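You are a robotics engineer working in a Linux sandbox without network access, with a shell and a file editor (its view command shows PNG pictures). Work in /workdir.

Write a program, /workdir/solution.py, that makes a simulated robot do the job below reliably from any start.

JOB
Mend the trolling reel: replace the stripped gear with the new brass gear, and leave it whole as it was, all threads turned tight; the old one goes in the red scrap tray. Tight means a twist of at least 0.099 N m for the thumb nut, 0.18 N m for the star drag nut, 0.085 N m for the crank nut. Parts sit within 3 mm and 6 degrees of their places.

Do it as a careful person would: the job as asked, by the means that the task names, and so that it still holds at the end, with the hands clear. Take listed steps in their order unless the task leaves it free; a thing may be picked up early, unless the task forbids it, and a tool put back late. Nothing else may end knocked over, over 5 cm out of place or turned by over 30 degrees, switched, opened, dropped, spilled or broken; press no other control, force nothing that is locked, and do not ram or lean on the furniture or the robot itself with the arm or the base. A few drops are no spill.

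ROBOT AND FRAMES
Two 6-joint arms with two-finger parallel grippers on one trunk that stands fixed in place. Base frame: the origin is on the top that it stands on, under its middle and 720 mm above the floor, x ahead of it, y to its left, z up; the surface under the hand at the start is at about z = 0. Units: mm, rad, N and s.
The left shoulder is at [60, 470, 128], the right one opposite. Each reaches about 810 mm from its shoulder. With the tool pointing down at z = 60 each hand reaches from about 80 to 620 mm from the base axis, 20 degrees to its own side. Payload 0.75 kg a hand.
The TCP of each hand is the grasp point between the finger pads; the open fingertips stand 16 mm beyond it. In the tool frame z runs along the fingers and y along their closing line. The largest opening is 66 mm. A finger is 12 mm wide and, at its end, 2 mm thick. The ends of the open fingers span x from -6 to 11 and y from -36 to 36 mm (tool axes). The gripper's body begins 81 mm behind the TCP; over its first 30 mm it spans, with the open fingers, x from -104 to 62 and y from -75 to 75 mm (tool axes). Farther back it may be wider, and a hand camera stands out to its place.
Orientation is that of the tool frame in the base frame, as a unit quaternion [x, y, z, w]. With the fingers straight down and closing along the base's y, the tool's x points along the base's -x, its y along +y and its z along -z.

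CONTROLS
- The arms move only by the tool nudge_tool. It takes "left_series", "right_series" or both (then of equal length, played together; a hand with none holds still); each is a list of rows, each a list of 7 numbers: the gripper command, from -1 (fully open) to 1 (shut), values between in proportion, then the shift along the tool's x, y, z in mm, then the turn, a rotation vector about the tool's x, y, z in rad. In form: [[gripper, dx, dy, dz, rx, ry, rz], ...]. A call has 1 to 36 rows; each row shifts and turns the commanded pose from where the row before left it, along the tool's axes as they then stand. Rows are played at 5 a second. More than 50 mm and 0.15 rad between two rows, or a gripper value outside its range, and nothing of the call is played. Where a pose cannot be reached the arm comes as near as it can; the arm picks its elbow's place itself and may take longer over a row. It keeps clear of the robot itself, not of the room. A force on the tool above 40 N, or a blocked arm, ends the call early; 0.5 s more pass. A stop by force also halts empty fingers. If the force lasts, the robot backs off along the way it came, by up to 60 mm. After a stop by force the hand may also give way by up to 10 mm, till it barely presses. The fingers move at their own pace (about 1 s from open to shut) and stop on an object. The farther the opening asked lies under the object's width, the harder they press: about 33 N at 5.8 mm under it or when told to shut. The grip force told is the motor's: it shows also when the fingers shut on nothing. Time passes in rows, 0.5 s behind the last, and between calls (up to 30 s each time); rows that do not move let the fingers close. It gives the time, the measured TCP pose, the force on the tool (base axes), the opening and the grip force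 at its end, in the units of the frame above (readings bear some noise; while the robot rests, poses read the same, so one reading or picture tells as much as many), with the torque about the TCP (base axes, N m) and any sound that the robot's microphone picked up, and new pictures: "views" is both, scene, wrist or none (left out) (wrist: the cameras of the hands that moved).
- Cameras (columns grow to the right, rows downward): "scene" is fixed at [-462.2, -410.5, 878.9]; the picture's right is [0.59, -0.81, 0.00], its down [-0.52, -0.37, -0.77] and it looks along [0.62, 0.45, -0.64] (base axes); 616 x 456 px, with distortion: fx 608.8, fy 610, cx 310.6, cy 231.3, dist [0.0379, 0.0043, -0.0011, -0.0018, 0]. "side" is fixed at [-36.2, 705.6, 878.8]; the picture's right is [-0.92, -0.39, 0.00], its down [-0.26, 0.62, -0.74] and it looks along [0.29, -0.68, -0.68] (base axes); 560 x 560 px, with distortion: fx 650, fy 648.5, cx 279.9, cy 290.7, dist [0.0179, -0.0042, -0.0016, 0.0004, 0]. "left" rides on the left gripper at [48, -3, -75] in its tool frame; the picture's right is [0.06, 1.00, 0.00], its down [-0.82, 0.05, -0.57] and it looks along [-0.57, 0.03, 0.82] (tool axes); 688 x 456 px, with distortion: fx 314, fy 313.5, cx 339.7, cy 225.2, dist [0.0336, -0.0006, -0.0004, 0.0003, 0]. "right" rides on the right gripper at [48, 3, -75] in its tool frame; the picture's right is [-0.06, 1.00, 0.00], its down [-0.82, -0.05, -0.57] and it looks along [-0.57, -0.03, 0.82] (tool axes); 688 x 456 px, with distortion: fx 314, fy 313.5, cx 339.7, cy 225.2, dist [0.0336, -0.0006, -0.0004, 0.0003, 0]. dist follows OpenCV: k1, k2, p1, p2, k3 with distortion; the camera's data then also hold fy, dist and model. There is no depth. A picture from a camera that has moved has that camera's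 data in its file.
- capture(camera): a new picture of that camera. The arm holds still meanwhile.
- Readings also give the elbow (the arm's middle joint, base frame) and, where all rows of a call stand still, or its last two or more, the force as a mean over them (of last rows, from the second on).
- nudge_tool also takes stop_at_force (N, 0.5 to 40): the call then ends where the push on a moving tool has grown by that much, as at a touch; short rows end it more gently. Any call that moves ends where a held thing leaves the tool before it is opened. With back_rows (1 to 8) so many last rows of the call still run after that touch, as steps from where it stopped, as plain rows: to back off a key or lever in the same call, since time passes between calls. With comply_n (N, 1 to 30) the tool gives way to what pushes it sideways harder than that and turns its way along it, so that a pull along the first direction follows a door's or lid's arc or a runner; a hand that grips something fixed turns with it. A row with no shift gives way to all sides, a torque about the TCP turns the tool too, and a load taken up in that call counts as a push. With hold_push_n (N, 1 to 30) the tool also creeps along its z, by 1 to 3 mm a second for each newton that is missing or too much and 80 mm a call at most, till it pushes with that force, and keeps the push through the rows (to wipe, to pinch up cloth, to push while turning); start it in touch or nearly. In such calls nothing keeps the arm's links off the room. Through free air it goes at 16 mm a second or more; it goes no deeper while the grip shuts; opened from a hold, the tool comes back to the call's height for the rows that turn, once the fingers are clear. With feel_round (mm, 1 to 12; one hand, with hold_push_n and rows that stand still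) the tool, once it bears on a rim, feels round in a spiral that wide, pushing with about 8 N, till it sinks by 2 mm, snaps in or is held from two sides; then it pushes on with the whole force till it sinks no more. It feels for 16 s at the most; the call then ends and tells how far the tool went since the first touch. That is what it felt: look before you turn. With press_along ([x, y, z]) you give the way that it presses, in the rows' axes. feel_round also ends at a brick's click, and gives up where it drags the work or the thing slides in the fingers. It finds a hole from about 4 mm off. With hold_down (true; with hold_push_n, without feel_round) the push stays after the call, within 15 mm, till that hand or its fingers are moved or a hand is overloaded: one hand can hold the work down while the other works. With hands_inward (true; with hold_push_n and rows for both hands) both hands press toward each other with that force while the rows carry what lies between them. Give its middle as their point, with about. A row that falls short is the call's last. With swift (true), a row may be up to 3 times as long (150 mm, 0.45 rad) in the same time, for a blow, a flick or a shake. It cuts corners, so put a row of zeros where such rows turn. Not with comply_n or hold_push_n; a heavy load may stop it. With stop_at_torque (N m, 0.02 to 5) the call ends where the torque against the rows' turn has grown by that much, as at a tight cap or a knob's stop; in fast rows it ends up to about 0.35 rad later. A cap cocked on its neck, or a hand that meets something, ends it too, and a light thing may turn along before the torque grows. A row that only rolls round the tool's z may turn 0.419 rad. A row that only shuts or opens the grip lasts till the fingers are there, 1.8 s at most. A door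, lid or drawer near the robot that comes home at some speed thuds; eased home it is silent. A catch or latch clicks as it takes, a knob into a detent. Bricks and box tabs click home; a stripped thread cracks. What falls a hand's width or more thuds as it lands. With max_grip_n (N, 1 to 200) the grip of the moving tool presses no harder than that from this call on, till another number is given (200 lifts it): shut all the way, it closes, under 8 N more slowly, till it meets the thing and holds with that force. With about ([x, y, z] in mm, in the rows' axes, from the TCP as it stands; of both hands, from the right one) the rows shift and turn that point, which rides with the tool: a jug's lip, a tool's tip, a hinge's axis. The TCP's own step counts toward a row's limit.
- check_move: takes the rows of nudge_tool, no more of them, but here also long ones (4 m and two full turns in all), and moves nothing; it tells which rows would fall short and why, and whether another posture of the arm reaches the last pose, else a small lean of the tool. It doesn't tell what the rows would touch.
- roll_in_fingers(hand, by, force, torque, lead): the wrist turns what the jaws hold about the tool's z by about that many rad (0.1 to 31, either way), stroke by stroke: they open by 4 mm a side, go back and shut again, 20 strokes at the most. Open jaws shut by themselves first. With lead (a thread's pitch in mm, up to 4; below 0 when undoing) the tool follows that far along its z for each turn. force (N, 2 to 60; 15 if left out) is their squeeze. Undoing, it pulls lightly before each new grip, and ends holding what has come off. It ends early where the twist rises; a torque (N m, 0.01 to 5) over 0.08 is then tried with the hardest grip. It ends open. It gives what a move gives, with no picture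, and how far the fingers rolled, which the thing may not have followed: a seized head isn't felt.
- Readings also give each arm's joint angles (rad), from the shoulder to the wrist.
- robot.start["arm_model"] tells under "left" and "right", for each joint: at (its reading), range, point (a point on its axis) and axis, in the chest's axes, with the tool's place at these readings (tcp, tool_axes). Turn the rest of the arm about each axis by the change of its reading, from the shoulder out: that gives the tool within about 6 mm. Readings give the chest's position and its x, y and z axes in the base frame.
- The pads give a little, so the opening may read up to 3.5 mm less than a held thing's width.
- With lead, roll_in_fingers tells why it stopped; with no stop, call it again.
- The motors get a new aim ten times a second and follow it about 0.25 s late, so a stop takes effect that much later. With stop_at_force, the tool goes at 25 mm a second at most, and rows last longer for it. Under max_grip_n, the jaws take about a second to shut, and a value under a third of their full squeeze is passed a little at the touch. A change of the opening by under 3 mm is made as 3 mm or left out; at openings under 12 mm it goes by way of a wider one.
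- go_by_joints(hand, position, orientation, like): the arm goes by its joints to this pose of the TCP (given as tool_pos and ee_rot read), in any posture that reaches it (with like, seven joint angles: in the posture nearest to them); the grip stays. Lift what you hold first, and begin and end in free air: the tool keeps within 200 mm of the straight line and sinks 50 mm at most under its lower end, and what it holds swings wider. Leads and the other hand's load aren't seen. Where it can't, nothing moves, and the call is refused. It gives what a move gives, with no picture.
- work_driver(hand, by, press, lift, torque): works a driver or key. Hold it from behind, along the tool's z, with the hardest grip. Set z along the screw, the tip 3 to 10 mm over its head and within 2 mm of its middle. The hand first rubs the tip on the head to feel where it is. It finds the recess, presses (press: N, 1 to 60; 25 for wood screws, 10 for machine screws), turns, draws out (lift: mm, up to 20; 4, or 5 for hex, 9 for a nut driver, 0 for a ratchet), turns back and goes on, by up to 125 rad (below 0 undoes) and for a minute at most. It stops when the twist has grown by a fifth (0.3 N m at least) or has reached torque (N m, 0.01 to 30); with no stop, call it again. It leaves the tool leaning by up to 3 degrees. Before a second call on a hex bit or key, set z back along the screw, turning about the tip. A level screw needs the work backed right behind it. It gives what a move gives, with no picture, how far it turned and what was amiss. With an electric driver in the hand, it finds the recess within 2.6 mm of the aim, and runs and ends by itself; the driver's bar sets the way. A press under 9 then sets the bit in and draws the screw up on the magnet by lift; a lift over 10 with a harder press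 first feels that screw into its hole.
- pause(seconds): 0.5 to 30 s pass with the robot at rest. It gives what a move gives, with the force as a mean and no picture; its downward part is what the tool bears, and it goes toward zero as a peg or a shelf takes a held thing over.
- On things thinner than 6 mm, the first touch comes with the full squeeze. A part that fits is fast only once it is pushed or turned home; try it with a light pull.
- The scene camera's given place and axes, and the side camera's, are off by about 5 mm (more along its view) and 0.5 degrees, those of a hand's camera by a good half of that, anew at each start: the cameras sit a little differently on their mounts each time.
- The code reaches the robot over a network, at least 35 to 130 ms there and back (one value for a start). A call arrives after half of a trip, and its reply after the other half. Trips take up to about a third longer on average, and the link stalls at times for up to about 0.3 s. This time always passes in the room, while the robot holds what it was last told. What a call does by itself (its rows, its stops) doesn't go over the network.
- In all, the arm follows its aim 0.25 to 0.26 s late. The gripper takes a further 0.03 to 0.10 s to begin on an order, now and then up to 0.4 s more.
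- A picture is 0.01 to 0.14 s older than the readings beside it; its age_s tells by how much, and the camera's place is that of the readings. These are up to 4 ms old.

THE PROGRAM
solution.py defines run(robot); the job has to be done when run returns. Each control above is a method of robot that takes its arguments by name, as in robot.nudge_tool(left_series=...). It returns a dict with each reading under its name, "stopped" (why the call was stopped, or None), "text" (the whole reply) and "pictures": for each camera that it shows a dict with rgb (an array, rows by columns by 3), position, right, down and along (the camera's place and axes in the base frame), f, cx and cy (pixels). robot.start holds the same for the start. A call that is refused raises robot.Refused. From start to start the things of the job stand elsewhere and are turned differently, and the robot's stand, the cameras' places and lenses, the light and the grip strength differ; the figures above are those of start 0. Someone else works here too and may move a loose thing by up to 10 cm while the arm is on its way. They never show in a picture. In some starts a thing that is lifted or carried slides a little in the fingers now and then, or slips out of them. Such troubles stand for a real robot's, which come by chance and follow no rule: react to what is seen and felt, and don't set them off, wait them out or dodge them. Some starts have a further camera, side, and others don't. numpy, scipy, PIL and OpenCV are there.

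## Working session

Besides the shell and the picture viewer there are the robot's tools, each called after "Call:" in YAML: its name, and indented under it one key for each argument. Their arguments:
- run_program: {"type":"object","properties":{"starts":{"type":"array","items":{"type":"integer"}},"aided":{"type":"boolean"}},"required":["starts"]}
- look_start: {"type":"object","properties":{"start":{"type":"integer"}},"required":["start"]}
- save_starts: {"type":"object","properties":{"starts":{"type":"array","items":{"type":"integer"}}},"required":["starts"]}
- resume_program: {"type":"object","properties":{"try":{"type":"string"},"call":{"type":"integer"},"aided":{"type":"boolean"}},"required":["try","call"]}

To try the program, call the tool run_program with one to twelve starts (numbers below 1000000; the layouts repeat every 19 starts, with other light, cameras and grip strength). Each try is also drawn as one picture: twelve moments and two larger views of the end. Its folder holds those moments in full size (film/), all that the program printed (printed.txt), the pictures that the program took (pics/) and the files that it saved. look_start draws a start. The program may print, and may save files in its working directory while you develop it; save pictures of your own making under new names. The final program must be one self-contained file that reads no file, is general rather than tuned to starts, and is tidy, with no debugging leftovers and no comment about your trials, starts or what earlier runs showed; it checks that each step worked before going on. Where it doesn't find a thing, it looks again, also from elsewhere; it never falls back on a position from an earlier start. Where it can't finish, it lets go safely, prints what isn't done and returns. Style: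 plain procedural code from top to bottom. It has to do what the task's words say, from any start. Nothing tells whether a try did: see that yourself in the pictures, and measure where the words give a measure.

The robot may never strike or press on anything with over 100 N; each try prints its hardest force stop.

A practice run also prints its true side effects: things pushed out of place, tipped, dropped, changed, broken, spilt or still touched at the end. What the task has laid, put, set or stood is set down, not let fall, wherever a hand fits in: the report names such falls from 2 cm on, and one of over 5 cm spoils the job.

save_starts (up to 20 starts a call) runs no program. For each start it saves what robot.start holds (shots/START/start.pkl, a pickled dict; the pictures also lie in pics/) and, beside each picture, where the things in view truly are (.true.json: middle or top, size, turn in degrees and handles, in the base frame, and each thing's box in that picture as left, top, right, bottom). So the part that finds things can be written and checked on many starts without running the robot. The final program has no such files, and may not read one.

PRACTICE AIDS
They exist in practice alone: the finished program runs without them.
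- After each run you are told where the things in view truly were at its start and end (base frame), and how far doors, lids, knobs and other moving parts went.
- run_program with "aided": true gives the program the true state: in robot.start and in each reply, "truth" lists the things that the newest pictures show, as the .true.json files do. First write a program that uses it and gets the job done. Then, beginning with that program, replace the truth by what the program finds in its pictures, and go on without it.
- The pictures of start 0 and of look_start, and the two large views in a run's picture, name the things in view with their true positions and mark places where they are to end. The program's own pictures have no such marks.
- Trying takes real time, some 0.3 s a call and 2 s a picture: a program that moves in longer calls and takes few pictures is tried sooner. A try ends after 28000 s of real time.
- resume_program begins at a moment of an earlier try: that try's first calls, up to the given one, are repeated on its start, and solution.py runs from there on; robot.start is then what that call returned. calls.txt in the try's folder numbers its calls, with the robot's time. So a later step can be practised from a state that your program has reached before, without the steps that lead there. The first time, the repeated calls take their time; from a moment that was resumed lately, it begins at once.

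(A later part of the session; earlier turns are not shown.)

View /workdir/runs/058_start1037/film.png

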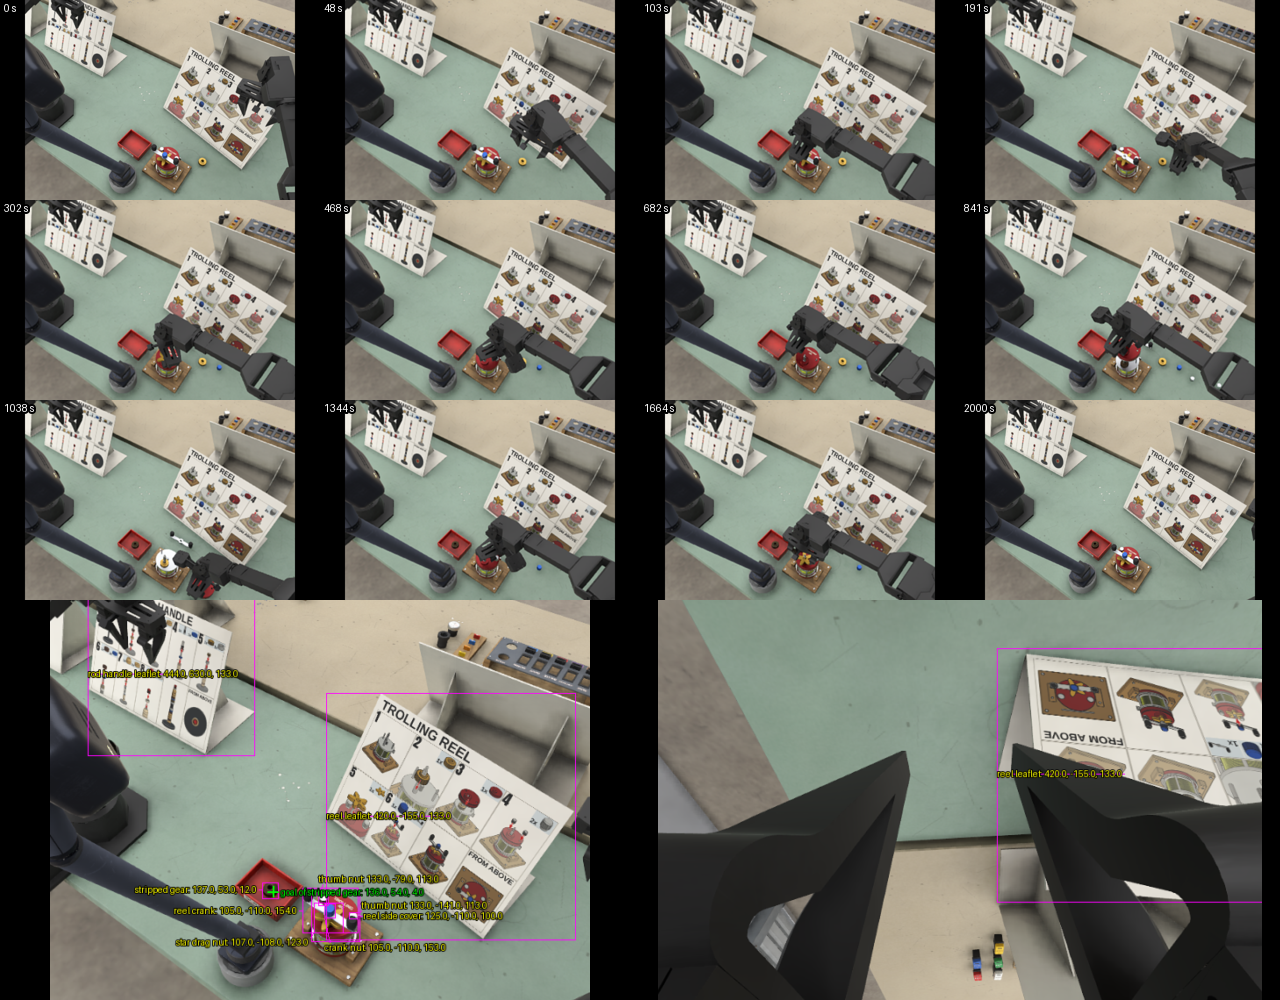

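View /workdir/runs/058_start1045/film.png

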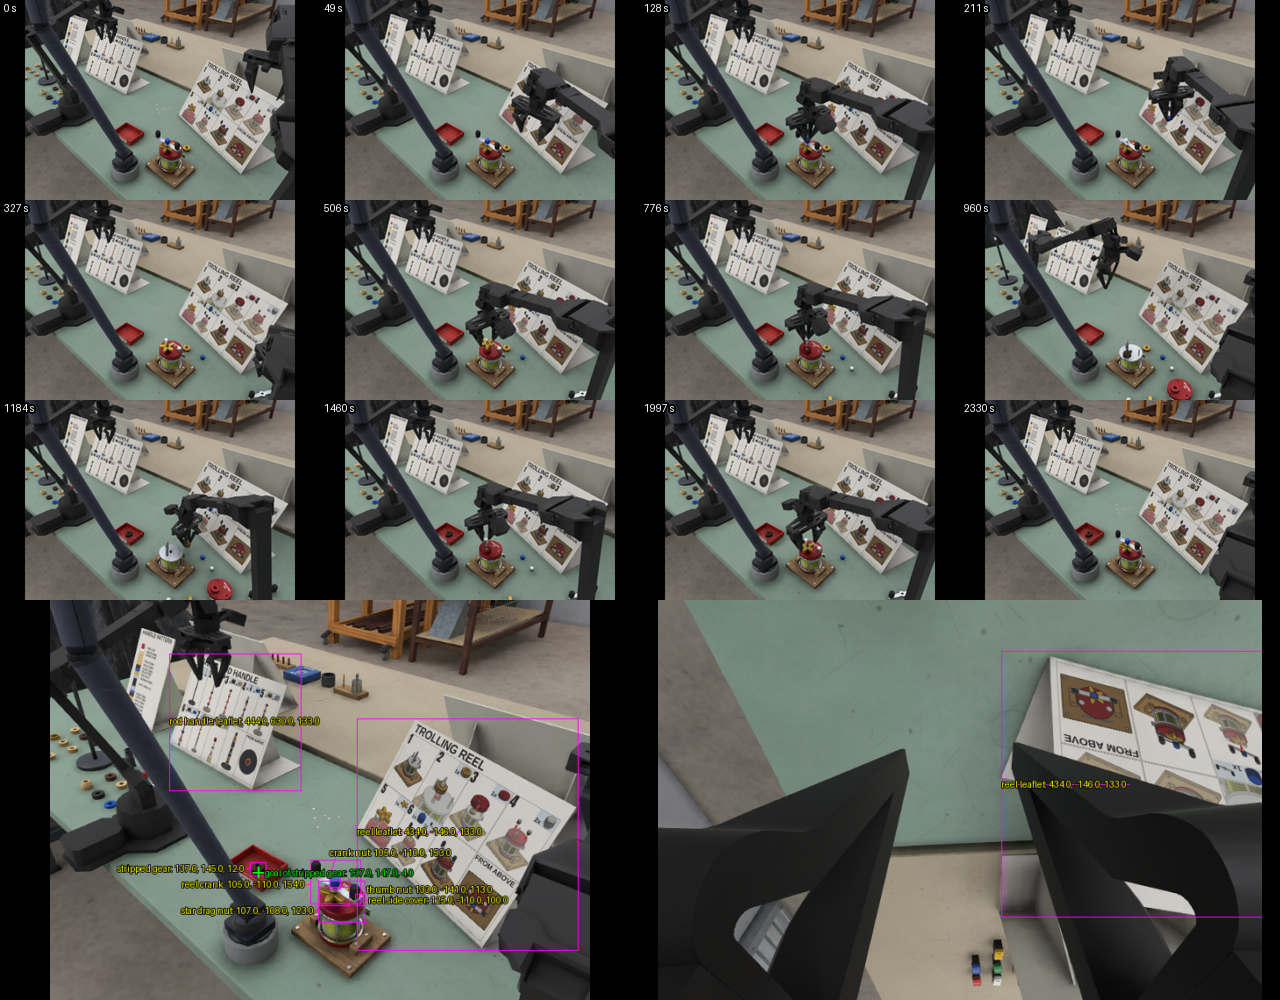

